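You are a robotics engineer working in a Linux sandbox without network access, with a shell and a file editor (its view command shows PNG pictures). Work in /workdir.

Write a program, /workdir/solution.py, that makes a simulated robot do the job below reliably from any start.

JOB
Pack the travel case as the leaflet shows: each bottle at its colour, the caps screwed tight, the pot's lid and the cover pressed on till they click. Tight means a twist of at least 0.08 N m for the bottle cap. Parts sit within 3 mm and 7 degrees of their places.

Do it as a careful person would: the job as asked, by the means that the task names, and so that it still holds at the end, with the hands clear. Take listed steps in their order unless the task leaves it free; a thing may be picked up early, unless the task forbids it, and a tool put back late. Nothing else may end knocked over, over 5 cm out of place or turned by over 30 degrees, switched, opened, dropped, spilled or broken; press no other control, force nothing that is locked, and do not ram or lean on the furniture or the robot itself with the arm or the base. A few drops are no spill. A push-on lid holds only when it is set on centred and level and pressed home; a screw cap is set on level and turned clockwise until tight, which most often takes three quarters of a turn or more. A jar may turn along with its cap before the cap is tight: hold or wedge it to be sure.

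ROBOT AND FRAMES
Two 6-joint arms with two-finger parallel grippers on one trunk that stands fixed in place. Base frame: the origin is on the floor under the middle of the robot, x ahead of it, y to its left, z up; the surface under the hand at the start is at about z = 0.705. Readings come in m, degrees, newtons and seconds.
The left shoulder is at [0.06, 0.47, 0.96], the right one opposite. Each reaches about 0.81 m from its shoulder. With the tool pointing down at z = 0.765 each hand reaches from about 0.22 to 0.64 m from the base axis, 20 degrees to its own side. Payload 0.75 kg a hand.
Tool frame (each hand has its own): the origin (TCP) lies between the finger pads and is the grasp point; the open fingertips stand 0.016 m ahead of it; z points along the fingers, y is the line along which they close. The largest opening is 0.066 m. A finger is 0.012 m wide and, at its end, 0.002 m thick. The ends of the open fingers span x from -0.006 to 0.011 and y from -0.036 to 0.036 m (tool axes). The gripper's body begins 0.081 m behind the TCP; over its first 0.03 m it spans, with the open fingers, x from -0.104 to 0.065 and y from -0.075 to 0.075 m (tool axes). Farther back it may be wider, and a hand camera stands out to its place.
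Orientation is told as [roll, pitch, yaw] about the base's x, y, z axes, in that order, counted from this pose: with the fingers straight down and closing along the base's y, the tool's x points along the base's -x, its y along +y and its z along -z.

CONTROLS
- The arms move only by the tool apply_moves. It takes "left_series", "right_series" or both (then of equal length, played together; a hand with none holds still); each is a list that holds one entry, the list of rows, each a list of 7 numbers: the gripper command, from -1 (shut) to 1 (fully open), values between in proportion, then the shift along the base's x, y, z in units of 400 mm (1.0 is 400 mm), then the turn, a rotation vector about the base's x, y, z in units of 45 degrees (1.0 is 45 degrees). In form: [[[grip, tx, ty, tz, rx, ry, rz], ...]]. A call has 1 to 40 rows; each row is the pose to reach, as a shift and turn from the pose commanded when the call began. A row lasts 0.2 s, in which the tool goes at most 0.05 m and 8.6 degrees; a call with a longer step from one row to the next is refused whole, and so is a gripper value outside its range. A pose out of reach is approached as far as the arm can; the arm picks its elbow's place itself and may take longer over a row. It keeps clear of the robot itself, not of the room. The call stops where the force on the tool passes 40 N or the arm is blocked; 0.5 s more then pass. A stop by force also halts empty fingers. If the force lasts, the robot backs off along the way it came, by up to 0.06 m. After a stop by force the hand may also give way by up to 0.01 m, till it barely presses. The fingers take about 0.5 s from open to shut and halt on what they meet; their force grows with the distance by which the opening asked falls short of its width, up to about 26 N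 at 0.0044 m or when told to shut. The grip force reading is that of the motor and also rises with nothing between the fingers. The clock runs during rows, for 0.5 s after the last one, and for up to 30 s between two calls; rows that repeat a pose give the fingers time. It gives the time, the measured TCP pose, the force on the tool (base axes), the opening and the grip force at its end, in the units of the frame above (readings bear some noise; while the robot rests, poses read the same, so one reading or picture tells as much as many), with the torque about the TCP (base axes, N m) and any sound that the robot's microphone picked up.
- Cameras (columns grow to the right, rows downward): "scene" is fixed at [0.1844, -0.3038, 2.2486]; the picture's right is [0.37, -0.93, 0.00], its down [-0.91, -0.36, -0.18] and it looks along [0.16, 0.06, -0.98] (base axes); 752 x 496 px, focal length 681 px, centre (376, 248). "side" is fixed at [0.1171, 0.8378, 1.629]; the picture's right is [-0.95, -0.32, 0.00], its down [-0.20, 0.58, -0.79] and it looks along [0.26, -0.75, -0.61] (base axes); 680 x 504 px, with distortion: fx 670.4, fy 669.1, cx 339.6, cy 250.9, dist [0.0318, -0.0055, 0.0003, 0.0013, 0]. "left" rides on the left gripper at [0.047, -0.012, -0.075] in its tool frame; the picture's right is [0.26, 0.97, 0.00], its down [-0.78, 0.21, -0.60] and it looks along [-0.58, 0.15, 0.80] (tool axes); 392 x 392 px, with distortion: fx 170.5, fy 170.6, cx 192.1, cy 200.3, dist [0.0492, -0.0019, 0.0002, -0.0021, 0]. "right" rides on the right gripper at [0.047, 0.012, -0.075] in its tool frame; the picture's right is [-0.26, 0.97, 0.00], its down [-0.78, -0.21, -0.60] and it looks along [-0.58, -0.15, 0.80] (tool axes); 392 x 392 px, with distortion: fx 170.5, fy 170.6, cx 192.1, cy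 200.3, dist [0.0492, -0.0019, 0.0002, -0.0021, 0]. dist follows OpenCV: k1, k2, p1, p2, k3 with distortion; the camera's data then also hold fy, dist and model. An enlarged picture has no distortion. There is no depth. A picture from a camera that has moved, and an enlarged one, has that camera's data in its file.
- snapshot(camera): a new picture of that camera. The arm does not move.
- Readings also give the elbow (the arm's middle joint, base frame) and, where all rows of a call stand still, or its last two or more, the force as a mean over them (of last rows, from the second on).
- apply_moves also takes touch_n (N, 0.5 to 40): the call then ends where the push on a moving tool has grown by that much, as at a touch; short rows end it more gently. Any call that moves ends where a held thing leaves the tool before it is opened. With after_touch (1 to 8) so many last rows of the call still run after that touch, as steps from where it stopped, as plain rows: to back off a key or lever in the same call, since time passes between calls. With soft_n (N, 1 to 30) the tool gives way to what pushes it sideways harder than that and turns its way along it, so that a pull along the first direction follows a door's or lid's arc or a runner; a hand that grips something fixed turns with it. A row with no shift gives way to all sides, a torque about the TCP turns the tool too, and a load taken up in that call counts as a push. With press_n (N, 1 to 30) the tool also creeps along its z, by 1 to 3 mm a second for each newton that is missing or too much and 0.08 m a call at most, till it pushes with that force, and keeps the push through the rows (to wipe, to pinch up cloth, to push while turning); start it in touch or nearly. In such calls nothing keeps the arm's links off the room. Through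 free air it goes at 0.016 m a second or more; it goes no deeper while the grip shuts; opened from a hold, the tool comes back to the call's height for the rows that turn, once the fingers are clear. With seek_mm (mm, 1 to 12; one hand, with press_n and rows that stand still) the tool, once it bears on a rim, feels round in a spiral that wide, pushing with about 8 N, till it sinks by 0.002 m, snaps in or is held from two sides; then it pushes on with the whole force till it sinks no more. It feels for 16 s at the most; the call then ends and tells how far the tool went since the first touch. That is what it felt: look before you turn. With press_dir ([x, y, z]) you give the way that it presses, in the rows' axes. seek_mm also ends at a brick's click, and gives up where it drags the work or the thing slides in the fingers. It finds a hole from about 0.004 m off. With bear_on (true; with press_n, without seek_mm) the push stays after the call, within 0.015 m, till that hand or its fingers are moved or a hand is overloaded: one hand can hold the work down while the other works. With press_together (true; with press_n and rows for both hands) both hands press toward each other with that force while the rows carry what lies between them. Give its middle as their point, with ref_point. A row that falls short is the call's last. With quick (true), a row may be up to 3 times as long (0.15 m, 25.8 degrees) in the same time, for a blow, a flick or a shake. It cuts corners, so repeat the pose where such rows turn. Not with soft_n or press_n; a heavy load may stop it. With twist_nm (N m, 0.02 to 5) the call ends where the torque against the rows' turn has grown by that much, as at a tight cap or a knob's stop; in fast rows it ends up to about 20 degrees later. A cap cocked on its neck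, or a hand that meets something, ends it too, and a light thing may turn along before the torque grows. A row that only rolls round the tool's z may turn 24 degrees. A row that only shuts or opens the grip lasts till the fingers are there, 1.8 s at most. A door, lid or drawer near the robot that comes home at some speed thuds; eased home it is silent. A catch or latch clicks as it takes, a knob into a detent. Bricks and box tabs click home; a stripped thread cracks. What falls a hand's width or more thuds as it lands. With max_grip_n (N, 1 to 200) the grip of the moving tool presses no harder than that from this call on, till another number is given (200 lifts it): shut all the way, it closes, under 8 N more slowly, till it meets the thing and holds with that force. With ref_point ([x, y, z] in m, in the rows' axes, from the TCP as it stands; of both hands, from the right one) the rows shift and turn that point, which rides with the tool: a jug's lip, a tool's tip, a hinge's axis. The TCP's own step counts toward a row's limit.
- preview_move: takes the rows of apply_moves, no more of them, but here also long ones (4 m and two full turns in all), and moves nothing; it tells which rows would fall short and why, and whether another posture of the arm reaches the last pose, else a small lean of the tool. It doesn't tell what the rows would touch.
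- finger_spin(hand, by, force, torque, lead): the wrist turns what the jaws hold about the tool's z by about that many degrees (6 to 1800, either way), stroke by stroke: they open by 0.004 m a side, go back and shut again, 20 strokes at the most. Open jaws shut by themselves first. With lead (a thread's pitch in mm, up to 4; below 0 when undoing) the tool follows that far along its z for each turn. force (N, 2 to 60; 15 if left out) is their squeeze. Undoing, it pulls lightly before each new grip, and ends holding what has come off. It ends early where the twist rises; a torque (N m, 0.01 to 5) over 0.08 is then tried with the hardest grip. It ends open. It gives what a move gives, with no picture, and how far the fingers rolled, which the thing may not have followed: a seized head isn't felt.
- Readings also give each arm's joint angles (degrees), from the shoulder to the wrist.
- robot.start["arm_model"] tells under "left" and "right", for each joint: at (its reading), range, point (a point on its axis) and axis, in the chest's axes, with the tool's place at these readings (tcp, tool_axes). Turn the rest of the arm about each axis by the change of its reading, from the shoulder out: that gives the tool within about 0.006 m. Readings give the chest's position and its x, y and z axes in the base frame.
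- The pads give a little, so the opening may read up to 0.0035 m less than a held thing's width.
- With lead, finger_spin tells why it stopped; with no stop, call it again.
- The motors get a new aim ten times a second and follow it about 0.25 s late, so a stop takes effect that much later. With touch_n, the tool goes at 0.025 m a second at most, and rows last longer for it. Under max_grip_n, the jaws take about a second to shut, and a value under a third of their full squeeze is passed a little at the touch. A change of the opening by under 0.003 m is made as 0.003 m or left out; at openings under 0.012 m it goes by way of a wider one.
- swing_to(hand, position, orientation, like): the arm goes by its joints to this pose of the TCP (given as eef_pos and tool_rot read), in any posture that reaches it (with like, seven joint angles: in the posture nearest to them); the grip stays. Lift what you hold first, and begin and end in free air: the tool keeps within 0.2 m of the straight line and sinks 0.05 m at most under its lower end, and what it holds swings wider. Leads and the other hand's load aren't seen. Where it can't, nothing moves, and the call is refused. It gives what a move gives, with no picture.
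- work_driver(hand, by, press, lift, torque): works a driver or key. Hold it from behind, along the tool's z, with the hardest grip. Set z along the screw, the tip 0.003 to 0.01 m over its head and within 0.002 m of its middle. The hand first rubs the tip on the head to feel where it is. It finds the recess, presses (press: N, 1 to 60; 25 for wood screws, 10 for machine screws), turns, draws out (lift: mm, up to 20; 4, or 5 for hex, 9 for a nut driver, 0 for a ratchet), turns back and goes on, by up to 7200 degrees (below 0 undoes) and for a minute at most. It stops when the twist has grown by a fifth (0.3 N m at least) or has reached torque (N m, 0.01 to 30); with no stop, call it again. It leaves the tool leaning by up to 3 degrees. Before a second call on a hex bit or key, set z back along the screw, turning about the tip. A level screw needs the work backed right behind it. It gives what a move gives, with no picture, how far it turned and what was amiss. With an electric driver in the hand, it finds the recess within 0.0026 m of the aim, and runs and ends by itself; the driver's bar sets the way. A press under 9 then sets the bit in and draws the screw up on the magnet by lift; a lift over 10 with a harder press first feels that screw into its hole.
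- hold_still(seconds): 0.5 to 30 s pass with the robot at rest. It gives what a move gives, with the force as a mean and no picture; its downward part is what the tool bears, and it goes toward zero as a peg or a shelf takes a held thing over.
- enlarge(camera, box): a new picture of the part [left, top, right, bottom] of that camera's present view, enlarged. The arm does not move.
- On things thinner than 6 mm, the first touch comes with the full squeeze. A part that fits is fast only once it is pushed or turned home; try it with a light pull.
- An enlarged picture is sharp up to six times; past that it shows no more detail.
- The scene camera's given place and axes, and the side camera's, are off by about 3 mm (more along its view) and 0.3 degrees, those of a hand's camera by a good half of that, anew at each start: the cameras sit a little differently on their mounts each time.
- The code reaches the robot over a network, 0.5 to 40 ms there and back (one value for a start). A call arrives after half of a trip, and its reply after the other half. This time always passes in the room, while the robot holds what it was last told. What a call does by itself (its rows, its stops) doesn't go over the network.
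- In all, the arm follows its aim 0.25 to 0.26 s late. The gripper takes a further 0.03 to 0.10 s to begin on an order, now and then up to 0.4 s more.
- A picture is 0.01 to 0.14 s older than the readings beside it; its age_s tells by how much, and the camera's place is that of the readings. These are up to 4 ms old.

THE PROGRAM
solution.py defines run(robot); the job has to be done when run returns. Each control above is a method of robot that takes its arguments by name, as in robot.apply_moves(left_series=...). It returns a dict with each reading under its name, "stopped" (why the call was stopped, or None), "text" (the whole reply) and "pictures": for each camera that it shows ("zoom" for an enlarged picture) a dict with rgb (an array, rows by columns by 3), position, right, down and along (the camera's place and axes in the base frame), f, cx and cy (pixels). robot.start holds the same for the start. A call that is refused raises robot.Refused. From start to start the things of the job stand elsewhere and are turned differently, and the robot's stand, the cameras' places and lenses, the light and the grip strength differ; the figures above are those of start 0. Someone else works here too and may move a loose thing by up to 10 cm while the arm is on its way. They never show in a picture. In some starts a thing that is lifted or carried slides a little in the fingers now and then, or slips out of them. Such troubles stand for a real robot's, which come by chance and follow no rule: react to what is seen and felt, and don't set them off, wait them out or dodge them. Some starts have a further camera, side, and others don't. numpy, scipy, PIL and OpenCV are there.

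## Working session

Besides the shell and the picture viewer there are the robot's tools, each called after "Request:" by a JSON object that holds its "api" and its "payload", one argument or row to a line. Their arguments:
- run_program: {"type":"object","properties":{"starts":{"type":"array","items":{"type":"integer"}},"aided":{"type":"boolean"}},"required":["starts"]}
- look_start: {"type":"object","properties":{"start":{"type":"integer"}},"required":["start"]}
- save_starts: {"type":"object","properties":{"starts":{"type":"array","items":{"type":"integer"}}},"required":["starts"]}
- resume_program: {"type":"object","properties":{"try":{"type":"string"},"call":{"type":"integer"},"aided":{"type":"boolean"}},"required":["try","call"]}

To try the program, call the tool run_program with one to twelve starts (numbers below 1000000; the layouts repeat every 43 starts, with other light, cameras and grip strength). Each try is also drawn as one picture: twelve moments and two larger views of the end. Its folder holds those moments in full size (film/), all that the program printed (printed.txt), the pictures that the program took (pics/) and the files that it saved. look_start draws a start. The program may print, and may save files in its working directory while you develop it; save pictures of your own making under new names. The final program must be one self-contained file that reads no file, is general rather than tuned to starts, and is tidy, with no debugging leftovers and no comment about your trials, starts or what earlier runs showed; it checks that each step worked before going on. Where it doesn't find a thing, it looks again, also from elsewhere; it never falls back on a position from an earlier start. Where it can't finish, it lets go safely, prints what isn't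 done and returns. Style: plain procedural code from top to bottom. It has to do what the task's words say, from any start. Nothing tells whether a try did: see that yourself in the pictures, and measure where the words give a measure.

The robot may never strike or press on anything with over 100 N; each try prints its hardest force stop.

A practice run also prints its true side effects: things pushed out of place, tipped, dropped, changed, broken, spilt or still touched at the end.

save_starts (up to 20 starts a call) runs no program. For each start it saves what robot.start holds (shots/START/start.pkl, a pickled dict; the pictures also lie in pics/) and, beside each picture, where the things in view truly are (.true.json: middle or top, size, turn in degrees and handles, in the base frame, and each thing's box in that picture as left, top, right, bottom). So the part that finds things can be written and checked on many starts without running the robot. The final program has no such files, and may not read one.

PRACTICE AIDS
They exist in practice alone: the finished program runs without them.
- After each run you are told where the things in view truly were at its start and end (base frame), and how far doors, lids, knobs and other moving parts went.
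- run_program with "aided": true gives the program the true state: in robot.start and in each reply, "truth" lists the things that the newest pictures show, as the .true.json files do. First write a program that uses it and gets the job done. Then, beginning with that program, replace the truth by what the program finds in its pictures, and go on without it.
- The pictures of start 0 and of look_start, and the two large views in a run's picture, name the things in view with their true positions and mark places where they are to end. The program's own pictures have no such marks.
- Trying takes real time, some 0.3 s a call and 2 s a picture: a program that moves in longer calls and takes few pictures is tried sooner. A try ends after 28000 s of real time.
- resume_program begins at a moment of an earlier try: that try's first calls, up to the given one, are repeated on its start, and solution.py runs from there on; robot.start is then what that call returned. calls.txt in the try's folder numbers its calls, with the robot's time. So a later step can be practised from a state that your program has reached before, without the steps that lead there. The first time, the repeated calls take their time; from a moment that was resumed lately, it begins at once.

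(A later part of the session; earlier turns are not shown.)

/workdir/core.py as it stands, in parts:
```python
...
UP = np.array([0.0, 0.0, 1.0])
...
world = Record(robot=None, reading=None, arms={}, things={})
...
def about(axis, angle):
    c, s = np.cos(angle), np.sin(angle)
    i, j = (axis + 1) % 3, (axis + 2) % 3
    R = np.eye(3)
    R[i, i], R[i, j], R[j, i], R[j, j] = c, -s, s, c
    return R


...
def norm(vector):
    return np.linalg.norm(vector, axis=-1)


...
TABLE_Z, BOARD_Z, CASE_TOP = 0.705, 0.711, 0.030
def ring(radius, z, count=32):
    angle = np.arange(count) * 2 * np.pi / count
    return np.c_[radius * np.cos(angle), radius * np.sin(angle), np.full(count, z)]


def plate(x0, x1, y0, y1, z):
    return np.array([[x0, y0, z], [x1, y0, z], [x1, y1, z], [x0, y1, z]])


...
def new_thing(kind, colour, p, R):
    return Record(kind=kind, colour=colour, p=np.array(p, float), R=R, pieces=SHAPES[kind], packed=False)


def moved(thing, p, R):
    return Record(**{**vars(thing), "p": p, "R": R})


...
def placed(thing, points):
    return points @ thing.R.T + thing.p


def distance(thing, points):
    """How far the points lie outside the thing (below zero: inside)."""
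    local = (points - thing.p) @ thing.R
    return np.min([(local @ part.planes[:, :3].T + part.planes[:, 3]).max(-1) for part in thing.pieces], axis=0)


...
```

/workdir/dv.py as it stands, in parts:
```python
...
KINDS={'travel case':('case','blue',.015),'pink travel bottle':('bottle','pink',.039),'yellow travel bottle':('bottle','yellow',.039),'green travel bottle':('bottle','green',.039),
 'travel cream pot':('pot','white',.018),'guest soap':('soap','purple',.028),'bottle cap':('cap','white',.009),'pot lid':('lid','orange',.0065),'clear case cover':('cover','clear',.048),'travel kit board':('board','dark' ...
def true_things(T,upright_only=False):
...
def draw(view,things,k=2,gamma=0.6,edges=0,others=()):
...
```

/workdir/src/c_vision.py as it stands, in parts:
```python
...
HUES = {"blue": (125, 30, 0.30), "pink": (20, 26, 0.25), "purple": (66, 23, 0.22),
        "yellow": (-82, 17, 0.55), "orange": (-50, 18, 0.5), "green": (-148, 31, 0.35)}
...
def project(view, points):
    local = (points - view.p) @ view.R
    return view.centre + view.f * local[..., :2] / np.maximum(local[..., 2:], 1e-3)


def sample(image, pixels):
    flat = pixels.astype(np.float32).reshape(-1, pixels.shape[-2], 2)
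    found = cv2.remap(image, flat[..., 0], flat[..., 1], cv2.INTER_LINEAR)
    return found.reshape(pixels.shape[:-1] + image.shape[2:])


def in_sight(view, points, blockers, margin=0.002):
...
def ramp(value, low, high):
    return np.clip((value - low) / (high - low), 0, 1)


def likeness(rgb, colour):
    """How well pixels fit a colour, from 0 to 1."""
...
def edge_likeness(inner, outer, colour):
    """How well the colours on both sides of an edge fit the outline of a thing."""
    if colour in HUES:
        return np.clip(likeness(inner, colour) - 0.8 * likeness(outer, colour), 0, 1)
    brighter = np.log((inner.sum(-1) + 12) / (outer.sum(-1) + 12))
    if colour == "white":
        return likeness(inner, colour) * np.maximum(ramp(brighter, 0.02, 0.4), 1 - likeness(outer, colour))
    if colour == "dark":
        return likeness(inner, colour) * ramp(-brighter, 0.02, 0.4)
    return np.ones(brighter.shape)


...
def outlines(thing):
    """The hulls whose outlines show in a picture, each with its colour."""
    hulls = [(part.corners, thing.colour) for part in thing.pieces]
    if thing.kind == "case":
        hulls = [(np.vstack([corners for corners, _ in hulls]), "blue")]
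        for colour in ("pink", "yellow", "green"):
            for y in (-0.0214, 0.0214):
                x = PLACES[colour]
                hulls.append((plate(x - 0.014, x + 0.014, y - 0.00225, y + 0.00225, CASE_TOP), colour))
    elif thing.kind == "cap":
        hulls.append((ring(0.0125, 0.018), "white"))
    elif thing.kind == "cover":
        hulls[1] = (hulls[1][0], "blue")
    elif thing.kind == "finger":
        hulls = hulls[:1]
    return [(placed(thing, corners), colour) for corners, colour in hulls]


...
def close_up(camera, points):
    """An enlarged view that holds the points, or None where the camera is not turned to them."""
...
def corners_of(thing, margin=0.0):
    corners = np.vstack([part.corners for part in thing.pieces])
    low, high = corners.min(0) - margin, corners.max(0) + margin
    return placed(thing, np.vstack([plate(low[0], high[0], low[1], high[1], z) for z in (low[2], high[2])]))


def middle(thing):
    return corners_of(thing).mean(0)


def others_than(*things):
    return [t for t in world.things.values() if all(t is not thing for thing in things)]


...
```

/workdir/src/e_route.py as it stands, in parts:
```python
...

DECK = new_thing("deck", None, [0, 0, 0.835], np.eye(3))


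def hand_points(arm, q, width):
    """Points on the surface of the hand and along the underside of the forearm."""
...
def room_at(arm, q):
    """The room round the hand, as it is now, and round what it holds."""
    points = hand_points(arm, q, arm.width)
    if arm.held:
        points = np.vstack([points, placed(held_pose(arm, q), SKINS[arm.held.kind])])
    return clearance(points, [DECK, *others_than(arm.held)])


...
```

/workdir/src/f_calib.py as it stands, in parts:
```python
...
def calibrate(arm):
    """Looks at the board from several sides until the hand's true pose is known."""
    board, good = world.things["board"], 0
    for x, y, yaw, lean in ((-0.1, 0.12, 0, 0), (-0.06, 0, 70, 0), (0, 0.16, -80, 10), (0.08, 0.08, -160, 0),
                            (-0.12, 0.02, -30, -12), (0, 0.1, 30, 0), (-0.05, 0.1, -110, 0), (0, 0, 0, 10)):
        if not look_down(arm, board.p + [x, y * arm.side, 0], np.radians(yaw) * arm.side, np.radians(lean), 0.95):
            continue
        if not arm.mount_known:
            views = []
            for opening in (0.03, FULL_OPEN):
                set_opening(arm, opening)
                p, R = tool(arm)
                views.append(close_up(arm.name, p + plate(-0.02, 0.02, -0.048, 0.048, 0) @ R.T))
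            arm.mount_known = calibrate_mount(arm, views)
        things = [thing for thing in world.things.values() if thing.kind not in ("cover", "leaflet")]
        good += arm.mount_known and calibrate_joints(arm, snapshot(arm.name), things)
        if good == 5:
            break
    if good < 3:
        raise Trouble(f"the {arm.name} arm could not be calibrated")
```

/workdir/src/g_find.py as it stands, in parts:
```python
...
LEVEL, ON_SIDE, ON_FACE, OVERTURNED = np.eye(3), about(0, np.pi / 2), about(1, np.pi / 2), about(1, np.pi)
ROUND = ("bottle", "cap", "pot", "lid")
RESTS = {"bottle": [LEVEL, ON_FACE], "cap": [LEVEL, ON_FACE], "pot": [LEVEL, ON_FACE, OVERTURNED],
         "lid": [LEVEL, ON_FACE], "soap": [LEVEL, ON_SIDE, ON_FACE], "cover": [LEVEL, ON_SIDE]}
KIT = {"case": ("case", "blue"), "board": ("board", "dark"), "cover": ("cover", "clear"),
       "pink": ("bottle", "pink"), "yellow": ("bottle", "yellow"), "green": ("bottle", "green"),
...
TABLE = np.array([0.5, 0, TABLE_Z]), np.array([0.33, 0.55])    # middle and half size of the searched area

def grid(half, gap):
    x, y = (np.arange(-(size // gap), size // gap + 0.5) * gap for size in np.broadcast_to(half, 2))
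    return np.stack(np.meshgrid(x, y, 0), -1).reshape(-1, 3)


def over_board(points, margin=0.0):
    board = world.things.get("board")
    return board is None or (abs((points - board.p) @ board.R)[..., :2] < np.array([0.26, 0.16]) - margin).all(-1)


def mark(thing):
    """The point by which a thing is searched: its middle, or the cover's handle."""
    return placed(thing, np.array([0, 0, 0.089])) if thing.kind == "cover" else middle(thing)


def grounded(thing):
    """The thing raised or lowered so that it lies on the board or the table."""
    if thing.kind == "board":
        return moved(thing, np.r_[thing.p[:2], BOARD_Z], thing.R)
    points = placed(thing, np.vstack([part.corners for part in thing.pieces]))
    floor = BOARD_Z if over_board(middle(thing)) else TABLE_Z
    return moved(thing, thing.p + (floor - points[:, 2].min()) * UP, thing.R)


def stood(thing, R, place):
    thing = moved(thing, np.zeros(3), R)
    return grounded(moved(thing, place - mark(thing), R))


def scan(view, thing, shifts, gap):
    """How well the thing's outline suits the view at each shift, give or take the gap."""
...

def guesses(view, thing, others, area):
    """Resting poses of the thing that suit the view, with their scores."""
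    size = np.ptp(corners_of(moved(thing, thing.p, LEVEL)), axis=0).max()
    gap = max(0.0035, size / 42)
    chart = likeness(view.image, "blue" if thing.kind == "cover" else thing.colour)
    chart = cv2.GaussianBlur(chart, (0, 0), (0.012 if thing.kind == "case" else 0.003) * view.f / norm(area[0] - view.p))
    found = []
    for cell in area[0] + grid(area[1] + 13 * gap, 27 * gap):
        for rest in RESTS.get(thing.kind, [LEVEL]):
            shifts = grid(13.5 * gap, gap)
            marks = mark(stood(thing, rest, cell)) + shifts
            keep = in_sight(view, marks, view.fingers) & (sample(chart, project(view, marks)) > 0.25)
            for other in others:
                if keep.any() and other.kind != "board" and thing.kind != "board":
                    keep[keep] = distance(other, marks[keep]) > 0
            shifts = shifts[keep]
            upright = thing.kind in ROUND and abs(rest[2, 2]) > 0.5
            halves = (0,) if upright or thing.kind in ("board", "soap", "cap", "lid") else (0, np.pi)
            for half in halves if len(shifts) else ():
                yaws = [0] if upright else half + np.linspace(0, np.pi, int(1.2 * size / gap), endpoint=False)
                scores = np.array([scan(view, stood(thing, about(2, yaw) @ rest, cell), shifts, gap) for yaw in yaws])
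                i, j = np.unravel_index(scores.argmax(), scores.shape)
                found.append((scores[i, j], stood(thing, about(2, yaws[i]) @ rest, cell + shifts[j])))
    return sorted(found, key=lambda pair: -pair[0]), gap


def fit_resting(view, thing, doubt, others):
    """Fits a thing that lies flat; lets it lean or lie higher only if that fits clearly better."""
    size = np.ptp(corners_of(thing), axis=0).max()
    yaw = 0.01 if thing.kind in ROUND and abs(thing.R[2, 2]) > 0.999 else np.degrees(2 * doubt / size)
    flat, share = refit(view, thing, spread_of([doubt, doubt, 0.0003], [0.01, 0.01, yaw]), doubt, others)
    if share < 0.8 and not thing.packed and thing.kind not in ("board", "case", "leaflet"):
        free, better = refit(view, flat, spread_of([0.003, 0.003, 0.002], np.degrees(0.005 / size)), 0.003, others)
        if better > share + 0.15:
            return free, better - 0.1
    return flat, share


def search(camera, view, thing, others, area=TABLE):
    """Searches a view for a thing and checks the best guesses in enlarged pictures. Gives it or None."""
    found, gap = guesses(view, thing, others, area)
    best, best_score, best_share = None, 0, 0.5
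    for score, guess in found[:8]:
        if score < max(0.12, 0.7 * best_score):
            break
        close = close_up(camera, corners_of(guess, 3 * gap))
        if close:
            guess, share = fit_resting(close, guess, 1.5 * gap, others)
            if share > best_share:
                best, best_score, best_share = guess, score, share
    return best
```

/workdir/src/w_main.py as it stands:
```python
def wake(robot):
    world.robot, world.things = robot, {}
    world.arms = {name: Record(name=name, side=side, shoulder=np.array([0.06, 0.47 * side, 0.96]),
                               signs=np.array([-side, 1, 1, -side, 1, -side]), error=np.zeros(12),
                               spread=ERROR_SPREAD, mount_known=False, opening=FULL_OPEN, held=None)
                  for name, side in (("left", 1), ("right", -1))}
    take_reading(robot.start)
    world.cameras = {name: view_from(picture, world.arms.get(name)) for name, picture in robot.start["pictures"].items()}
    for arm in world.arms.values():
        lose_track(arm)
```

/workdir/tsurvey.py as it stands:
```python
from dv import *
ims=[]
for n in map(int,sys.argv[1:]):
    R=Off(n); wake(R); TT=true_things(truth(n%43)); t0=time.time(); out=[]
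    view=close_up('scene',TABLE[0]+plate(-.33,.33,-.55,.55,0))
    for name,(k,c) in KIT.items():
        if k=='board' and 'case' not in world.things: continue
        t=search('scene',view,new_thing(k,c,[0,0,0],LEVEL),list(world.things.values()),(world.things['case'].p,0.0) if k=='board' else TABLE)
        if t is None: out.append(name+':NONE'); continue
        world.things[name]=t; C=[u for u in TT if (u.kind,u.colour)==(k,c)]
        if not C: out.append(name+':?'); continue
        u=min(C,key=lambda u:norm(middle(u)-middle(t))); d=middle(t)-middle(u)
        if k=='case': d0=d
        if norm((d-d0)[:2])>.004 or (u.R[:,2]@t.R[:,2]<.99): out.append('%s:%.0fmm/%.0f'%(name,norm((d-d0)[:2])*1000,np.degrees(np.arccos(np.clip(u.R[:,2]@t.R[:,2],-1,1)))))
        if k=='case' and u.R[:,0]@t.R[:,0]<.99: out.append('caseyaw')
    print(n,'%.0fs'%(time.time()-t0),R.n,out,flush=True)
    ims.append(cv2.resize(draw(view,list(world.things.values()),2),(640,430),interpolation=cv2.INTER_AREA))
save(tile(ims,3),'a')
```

View /workdir/tmp/a.png

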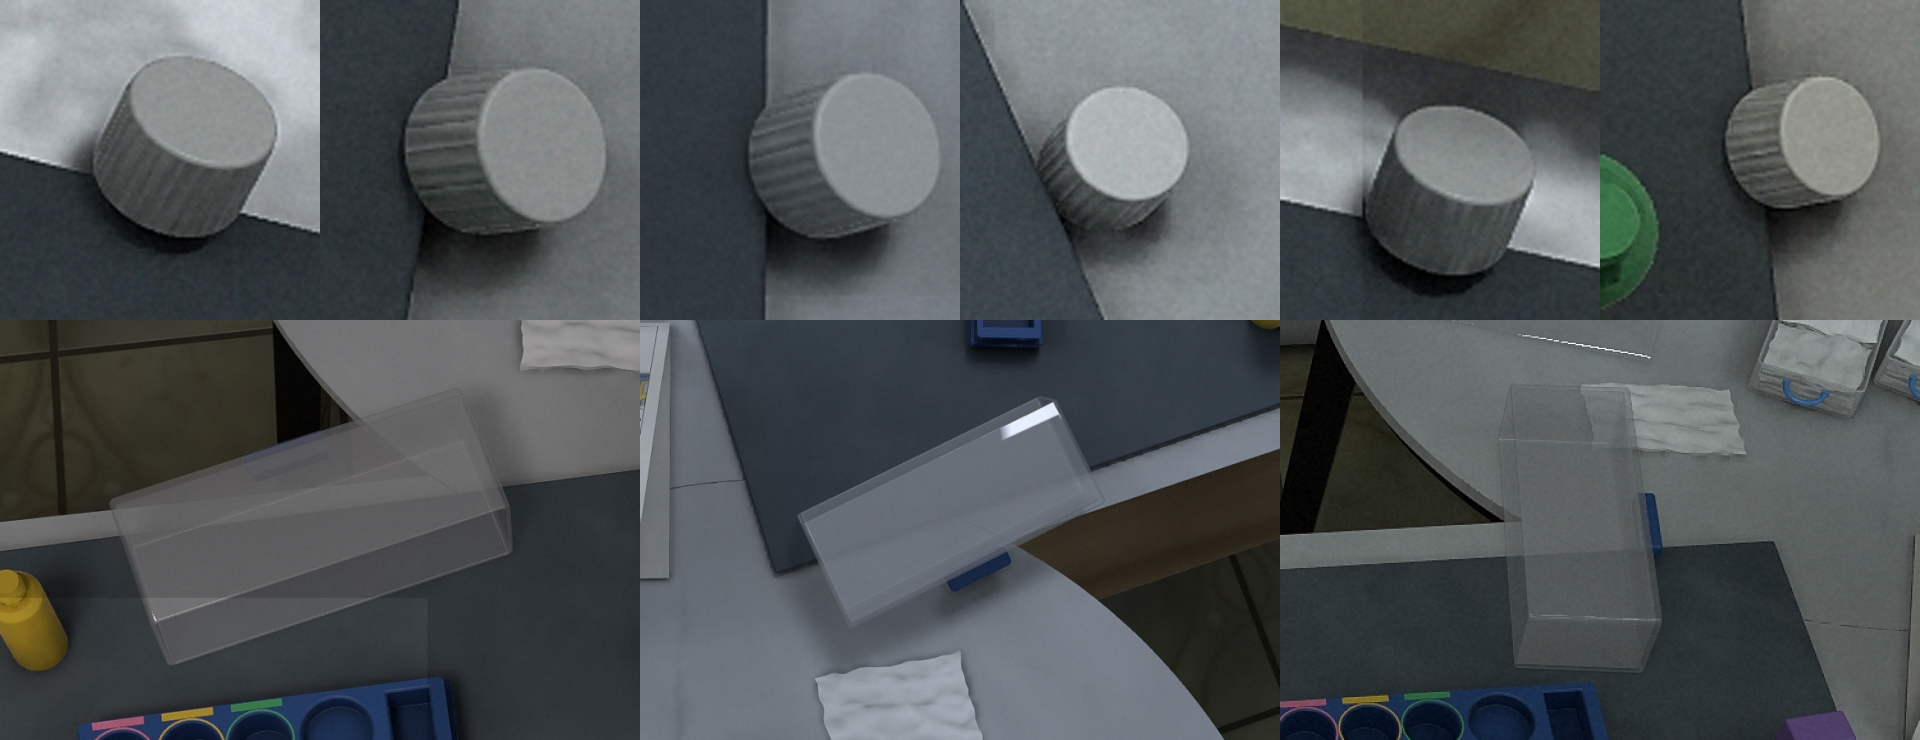

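```bash
cd /workdir; python3 - <<'E'
s=open('src/c_vision.py').read()
s=s.replace('''np.maximum(ramp(brighter, 0.02, 0.4), 1 - likeness(outer, colour))''','''(0.6 + 0.4 * ramp(brighter, 0.02, 0.4))''')
s=s.replace('''    elif thing.kind == "finger":
        hulls = hulls[:1]
''','''    elif thing.kind == "leaflet":
        hulls = [(plate(-0.21, 0.21, -0.0965, 0.0965, 0) * [1, 1, 0] + np.outer([0, 0, 0.265, 0.265], UP), "white")]
    elif thing.kind == "finger":
        hulls = hulls[:1]
''')
s=s.replace('hulls.append((ring(0.0125, 0.018), "white"))','hulls.append((ring(0.012, 0.0177), "white"))')
open('src/c_vision.py','w').write(s)
s=open('src/e_route.py').read()
s=s.replace('''
DECK = new_thing("deck", None, [0, 0, 0.835], np.eye(3))

''','').replace('[DECK, *others_than(arm.held)]','others_than(arm.held)')
open('src/e_route.py','w').write(s)
s=open('src/w_main.py').read()
s=s.replace('world.robot, world.things = robot, {}','world.robot, world.things = robot, {"deck": new_thing("deck", None, [0, 0, 0.835], LEVEL)}')
open('src/w_main.py','w').write(s)
s=open('src/f_calib.py').read()
s=s.replace('not in ("cover", "leaflet")','not in ("cover", "leaflet", "deck")')
open('src/f_calib.py','w').write(s)
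s=open('src/g_find.py').read()
s=s.replace('''RESTS = {"bottle": [LEVEL, ON_FACE], "cap": [LEVEL, ON_FACE],''','''ASKEW = about(1, 0.4)
RESTS = {"bottle": [LEVEL, ON_FACE], "cap": [LEVEL, ASKEW, ON_FACE],''')
s=s.replace('''"board": ("board", "dark"), "cover"''','''"board": ("board", "dark"), "leaflet": ("leaflet", "white"), "cover"''')
s=s.replace('''    points = placed(thing, np.vstack([part.corners for part in thing.pieces]))
    floor = BOARD_Z if over_board(middle(thing)) else TABLE_Z
''','''    points = placed(thing, np.vstack([part.corners for part in thing.pieces]))
    floor = BOARD_Z if over_board(middle(thing)) and thing.kind != "leaflet" else TABLE_Z
''')
a=s.index('def guesses'); b=s.index('def fit_resting')
s=s[:a]+'''def promise(view, thing, scale):
    """A chart of the view that is over 0.25 where the thing's mark may lie. Scale: pixels to the metre."""
    def blurred(chart, metres):
        return cv2.GaussianBlur(chart, (0, 0), metres * scale)

    logs = np.log(view.image + 8)
    if thing.colour in HUES:
        return blurred(likeness(view.image, thing.colour), 0.012 if thing.kind == "case" else 0.003)
    if thing.kind == "cover":
        return 6 * (blurred(logs[..., 2] - logs[..., 0], 0.003) - blurred(logs[..., 2] - logs[..., 0], 0.012))
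    if thing.kind == "board":
        return np.ones_like(logs[..., 0])
    detail = abs(blurred(logs[..., 1], 0.001) - blurred(logs[..., 1], 0.003))
    return 25 * blurred(np.minimum(detail, 0.04), 0.008) * likeness(blurred(view.image, 0.003), "white")


def guesses(view, thing, others, area):
    """Resting poses of the thing that suit the view, with their scores, and the spacing of those tried."""
    size = np.ptp(corners_of(moved(thing, thing.p, LEVEL)), axis=0).max()
    gap = max(0.0035, size / 42)
    chart = promise(view, thing, view.f / norm(area[0] - view.p))
    blockers = [t for t in [*others, *view.fingers] if t.kind in ("deck", "leaflet", "finger")]
    found = []
    for cell in area[0] + grid(area[1] + 13 * gap, 27 * gap):
        for rest in RESTS.get(thing.kind, [LEVEL]):
            shifts = grid(13.5 * gap, gap)
            marks = mark(stood(thing, rest, cell)) + shifts
            keep = in_sight(view, marks, blockers) & (sample(chart, project(view, marks)) > 0.25)
            for other in others if thing.kind != "board" else ():
                keep[keep] = distance(other, marks[keep]) > 0.002
            shifts = shifts[keep]
            upright = thing.kind in ROUND and abs(rest[2, 2]) > 0.99
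            halves = (0,) if upright or thing.kind in ("board", "soap") else (0, np.pi)
            for half in halves if len(shifts) else ():
                yaws = [0] if upright else half + np.linspace(0, np.pi, int(size / gap), endpoint=False)
                scores = np.array([scan(view, stood(thing, about(2, yaw) @ rest, cell), shifts, gap) for yaw in yaws])
                i, j = np.unravel_index(scores.argmax(), scores.shape)
                found.append((scores[i, j], stood(thing, about(2, yaws[i]) @ rest, cell + shifts[j])))
    return sorted(found, key=lambda pair: -pair[0]), gap


'''+s[b:]
s=s.replace('''            if share > best_share:
''','''            share -= 0.08 * (guess.R[2, 2] < 0.7 and thing.kind != "cover")
            if DEBUG: print('   ', thing.kind, '%.2f %.2f' % (score, share), middle(guess), guess.R[2, 2].round(2))
            if share > best_share:
''').replace('def grid(','DEBUG = False\n\n\ndef grid(')
open('src/g_find.py','w').write(s)
s=open('tsurvey.py').read()
s=s.replace("(world.things['case'].p,0.0) if k=='board' else TABLE)","(world.things['case'].p,0.0) if k=='board' else (world.things['board'].p+[0,-.5,0],0) if k=='leaflet' else TABLE)")
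s=s.replace("view=close_up('scene',TABLE[0]+plate(-.33,.33,-.55,.55,0))","view=close_up('scene',TABLE[0]+plate(-.33,.33,-.75,.55,0))")
s=s.replace("ims=[]\n","ims=[]\nif sys.argv[1]=='-v': S.DEBUG=True; sys.argv.pop(1)\n").replace("(u.R[:,2]@t.R[:,2]<.99)","(abs(u.R[2,2]-t.R[2,2])>.02)")
s=s.replace("draw(view,list(world.things.values()),2)","draw(view,list(world.things.values())[1:],2)")
open('tsurvey.py','w').write(s)
s=open('dv.py').read()
s=s.replace("'travel kit board':('board','dark',-.003)}","'travel kit board':('board','dark',-.003),'travel case leaflet':('leaflet','white',.133)}")
open('dv.py','w').write(s)
E
./build.sh; export OMP_NUM_THREADS=1; python3 tsurvey.py 43 44 46 49 54 > tmp/o1 & python3 tsurvey.py 62 63 67 69 71; wait; cat tmp/o1
```

```text
62 30s 49 ['leaflet:?', 'cap 2:1mm/23', 'cap 3:228mm/90']
63 29s 52 ['leaflet:78mm/0', 'cap 3:NONE']
67 35s 56 ['leaflet:NONE', 'cap 3:2mm/23']
69 42s 57 ['leaflet:NONE', 'cover:6mm/0']
71 34s 53 ['leaflet:?']
43 39s 55 ['leaflet:NONE', 'cover:NONE', 'lid:NONE']Traceback (most recent call last):
  File "/workdir/tsurvey.py", line 9, in <module>
    t=search('scene',view,new_thing(k,c,[0,0,0],LEVEL),list(world.things.values()),(world.things['case'].p,0.0) if k=='board' else (world.things['board'].p+[0,-.5,0],0) if k=='leaflet' else TABLE)
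                                                                                                                                    ~~~~~~~~~~~~^^^^^^^^^
KeyError: 'board'
```

```bash
cd /workdir; export OMP_NUM_THREADS=1; python3 tsurvey.py -v 44 > tmp/o1 2>&1 & python3 tsurvey.py -v 43 63 | grep -v "bottle\|soap\|pot\|case"; wait; head -8 tmp/o1
```

```text
    board 0.68 0.87 [ 0.48 -0.11  0.71] 1.0
    leaflet 0.61 0.28 [ 0.59 -0.57  0.84] 1.0
    leaflet 0.59 0.34 [ 0.54 -0.65  0.84] 1.0
    cover 0.68 0.31 [ 0.64 -0.6   0.73] -0.0
    cover 0.65 0.30 [ 0.56 -0.58  0.73] 0.0
    cover 0.55 0.26 [ 0.44 -0.57  0.73] -0.0
    cover 0.52 0.29 [ 0.57 -0.57  0.75] 1.0
    cover 0.52 0.29 [ 0.57 -0.57  0.75] 1.0
    cover 0.50 0.29 [ 0.5  -0.11  0.74] 0.0
    cover 0.50 0.30 [ 0.56 -0.58  0.75] 1.0
    cover 0.50 0.30 [ 0.56 -0.58  0.75] 1.0
    lid 0.61 0.19 [ 0.41 -0.34  0.73] 0.0
    lid 0.61 0.21 [ 0.41 -0.34  0.73] -0.0
    lid 0.43 0.20 [ 0.54 -0.52  0.72] -0.0
    lid 0.42 0.22 [ 0.54 -0.52  0.72] 0.0
    lid 0.39 0.22 [ 0.54 -0.52  0.72] 0.0
    lid 0.38 0.18 [ 0.55 -0.53  0.72] -0.0
    lid 0.36 0.18 [ 0.55 -0.52  0.72] 0.0
    lid 0.35 0.18 [ 0.54 -0.52  0.72] -0.0
    cap 0.90 0.74 [0.33 0.05 0.72] 0.92
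    cap 0.90 0.74 [ 0.4  -0.09  0.72] 0.92
    cap 0.89 0.85 [0.33 0.05 0.72] 1.0
    cap 0.89 0.85 [ 0.4  -0.09  0.72] 1.0
    cap 0.86 0.65 [ 0.4  -0.09  0.72] 0.92
    cap 0.84 0.70 [0.33 0.05 0.72] 0.98
    cap 0.77 0.33 [0.33 0.05 0.72] -0.0
    cap 0.75 0.43 [ 0.4  -0.09  0.72] -0.0
    cap 0.90 0.74 [0.33 0.05 0.72] 0.92
    cap 0.89 0.85 [0.33 0.05 0.72] 1.0
    cap 0.84 0.70 [0.33 0.05 0.72] 0.98
    cap 0.77 0.33 [0.33 0.05 0.72] -0.0
    cap 0.74 0.42 [0.33 0.05 0.72] -0.13
    cap 0.65 0.49 [ 0.45 -0.55  0.72] 0.0
    cap 0.63 0.45 [ 0.73 -0.57  0.72] 0.92
    cap 0.63 0.54 [ 0.73 -0.57  0.72] 0.92
    cap 0.89 0.66 [0.32 0.12 0.72] 0.92
    cap 0.86 0.84 [0.32 0.12 0.72] 1.0
    cap 0.80 0.74 [0.32 0.12 0.72] 1.0
    cap 0.74 0.39 [0.32 0.12 0.72] 0.0
    cap 0.72 0.53 [0.32 0.12 0.72] -0.0
    cap 0.65 0.49 [ 0.45 -0.55  0.72] 0.0
    cap 0.63 0.45 [ 0.73 -0.57  0.72] 0.92
    cap 0.63 0.54 [ 0.73 -0.57  0.72] 0.92
43 39s 55 ['leaflet:NONE', 'cover:NONE', 'lid:NONE']
    board 0.78 0.81 [ 0.45 -0.06  0.71] 1.0
    leaflet 0.63 0.50 [ 0.39 -0.52  0.84] 1.0
    leaflet 0.62 0.33 [ 0.37 -0.62  0.84] 1.0
    cover 0.76 0.84 [ 0.55 -0.25  0.74] -0.0
    cover 0.63 0.29 [ 0.47 -0.48  0.75] 1.0
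    cover 0.63 0.29 [ 0.47 -0.48  0.75] 1.0
    cover 0.63 0.33 [ 0.43 -0.47  0.73] -0.0
    cover 0.62 0.24 [ 0.51 -0.49  0.73] -0.0
    cover 0.59 0.79 [ 0.56 -0.25  0.74] -0.0
    cover 0.55 0.28 [ 0.56 -0.17  0.74] -0.0
    cover 0.54 0.43 [ 0.4  -0.11  0.76] 1.0
    lid 0.85 0.94 [ 0.3  -0.27  0.72] 1.0
    cap 0.91 0.67 [0.32 0.12 0.72] 0.92
    cap 0.91 0.71 [0.33 0.03 0.72] 0.92
    cap 0.90 0.72 [0.33 0.03 0.72] 0.92
    cap 0.90 0.94 [0.33 0.02 0.72] 1.0
    cap 0.90 0.69 [0.32 0.12 0.72] 0.92
    cap 0.90 0.92 [0.33 0.12 0.72] 1.0
    cap 0.78 0.41 [0.34 0.02 0.72] 0.18
    cap 0.76 0.34 [0.34 0.03 0.72] -0.0
    cap 0.91 0.67 [0.32 0.12 0.72] 0.92
    cap 0.90 0.69 [0.32 0.12 0.72] 0.92
    cap 0.90 0.92 [0.33 0.12 0.72] 1.0
    cap 0.75 0.34 [0.33 0.12 0.72] 0.0
    cap 0.75 0.48 [0.32 0.12 0.72] -0.0
    cap 0.69 0.47 [ 0.48 -0.56  0.72] 0.92
    cap 0.68 0.26 [ 0.79 -0.53  0.71] 1.0
    cap 0.67 0.33 [ 0.48 -0.56  0.71] 1.0
    cap 0.69 0.47 [ 0.48 -0.56  0.72] 0.92
    cap 0.68 0.26 [ 0.79 -0.53  0.71] 1.0
    cap 0.67 0.33 [ 0.48 -0.56  0.71] 1.0
    cap 0.67 0.37 [ 0.79 -0.53  0.72] 0.92
    cap 0.67 0.41 [ 0.78 -0.44  0.72] 0.0
    cap 0.66 0.39 [ 0.51 -0.46  0.72] -0.0
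    cap 0.66 0.41 [ 0.48 -0.56  0.72] 0.0
    cap 0.65 0.28 [ 0.77 -0.36  0.72] -0.0
63 30s 52 ['leaflet:78mm/0', 'cap 3:NONE']
    case 0.67 0.91 [ 0.41 -0.07  0.73] 1.0
    case 0.64 0.92 [ 0.41 -0.07  0.73] 1.0
    board 0.71 0.47 [ 0.41 -0.07  0.71] 1.0
Traceback (most recent call last):
  File "/workdir/tsurvey.py", line 9, in <module>
    t=search('scene',view,new_thing(k,c,[0,0,0],LEVEL),list(world.things.values()),(world.things['case'].p,0.0) if k=='board' else (world.things['board'].p+[0,-.5,0],0) if k=='leaflet' else TABLE)
                                                                                                                                    ~~~~~~~~~~~~^^^^^^^^^
KeyError: 'board'
```

View /workdir/tmp/a.png

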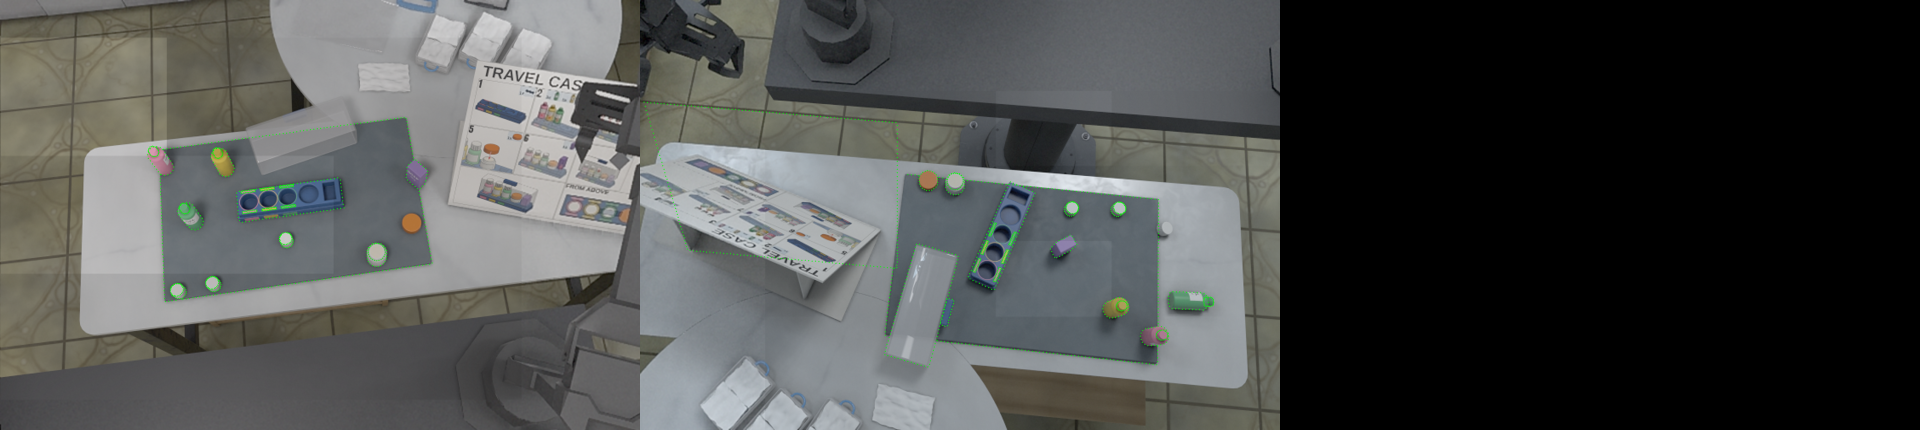

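```bash
cd /workdir && ls -la . src && wc -l src/*.py && cat build.sh
```

```text
.:
total 220
drwxr-xr-x  9 agent agent  4096 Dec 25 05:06 .
drwxr-xr-x 22 root  root   4096 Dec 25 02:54 ..
-rw-r--r--  1 agent agent    39 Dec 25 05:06 .gitignore
drwxr-xr-x  2 agent agent  4096 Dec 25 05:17 __pycache__
-rw-r--r--  1 agent agent   776 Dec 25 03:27 an1.py
-rw-r--r--  1 agent agent   480 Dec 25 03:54 an10.py
-rw-r--r--  1 agent agent  2358 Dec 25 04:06 an11.py
-rw-r--r--  1 agent agent  1350 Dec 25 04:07 an12.py
-rw-r--r--  1 agent agent  2363 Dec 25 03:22 an2.py
-rw-r--r--  1 agent agent  1661 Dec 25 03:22 an3.py
-rw-r--r--  1 agent agent   958 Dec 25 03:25 an4.py
-rw-r--r--  1 agent agent  1006 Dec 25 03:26 an5.py
-rw-r--r--  1 agent agent  1966 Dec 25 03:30 an6.py
-rw-r--r--  1 agent agent   947 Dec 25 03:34 an7.py
-rw-r--r--  1 agent agent  1205 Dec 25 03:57 an8.py
-rw-r--r--  1 agent agent   964 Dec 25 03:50 an9.py
-rwxr-xr-x  1 agent agent   224 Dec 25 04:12 build.sh
-rw-r--r--  1 agent agent  1266 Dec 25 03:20 col.py
-rw-r--r--  1 agent agent 40745 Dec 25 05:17 core.py
-rw-r--r--  1 agent agent  1016 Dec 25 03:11 dev.py
-rw-r--r--  1 agent agent  3636 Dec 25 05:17 dv.py
-rw-r--r--  1 agent agent  2849 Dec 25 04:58 fitshape.py
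-rw-r--r--  1 agent agent  2236 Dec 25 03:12 kin0.py
-rw-r--r--  1 agent agent  1603 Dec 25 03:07 mont.py
-rw-r--r--  1 agent agent   575 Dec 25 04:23 ov.py
drwxr-xr-x  2 agent agent  4096 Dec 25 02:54 pics
drwxr-xr-x 39 agent agent  4096 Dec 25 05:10 runs
drwxr-xr-x 32 agent agent  4096 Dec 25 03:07 shots
-rw-r--r--  1 agent agent 40745 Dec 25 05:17 solution.py
drwxr-xr-x  2 agent agent  4096 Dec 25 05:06 src
drwxr-xr-x  3 agent agent  4096 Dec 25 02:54 start0
-rw-r--r--  1 agent agent   648 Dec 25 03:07 tab.py
drwxr-xr-x  2 agent agent  4096 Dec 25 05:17 tmp
-rw-r--r--  1 agent agent  1274 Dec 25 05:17 tsurvey.py
-rw-r--r--  1 agent agent  7752 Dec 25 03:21 vis0.py

src:
total 108
drwxr-xr-x 2 agent agent  4096 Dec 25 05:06 .
drwxr-xr-x 9 agent agent  4096 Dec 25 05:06 ..
-rw-r--r-- 1 agent agent  8249 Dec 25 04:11 a_arm.py
-rw-r--r-- 1 agent agent  4945 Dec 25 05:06 b_shapes.py
-rw-r--r-- 1 agent agent 11308 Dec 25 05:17 c_vision.py
-rw-r--r-- 1 agent agent  3767 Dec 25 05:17 e_route.py
-rw-r--r-- 1 agent agent  4765 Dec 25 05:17 f_calib.py
-rw-r--r-- 1 agent agent  7020 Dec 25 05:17 g_find.py
-rw-r--r-- 1 agent agent   691 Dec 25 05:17 w_main.py
-rw-r--r-- 1 agent agent  5625 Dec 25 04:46 x_dev.py
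-rw-r--r-- 1 agent agent  1653 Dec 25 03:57 x_exp1.py
-rw-r--r-- 1 agent agent  1090 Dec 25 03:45 x_exp2.py
-rw-r--r-- 1 agent agent   935 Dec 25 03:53 x_exp3.py
-rw-r--r-- 1 agent agent  1543 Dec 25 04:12 x_exp4.py
-rw-r--r-- 1 agent agent   884 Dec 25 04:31 x_exp5.py
-rw-r--r-- 1 agent agent  1480 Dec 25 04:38 x_exp6.py
-rw-r--r-- 1 agent agent  1970 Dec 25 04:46 x_exp7.py
-rw-r--r-- 1 agent agent   938 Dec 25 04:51 x_exp8.py
-rw-r--r-- 1 agent agent   851 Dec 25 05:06 x_mosaic.py
  199 src/a_arm.py
  108 src/b_shapes.py
  234 src/c_vision.py
   91 src/e_route.py
   99 src/f_calib.py
  133 src/g_find.py
   12 src/w_main.py
   76 src/x_dev.py
   27 src/x_exp1.py
   17 src/x_exp2.py
   19 src/x_exp3.py
   26 src/x_exp4.py
   15 src/x_exp5.py
   23 src/x_exp6.py
   24 src/x_exp7.py
   19 src/x_exp8.py
   15 src/x_mosaic.py
 1137 total
#!/bin/bash
# usage: build.sh [extra parts]  -> solution.py
cd /workdir; cat $(ls src/[a-w]_*.py) $(for f in "$@"; do echo src/$f.py; done) > solution.py; python3 -m py_compile solution.py
cat $(ls src/[a-w]_*.py) > core.py
```

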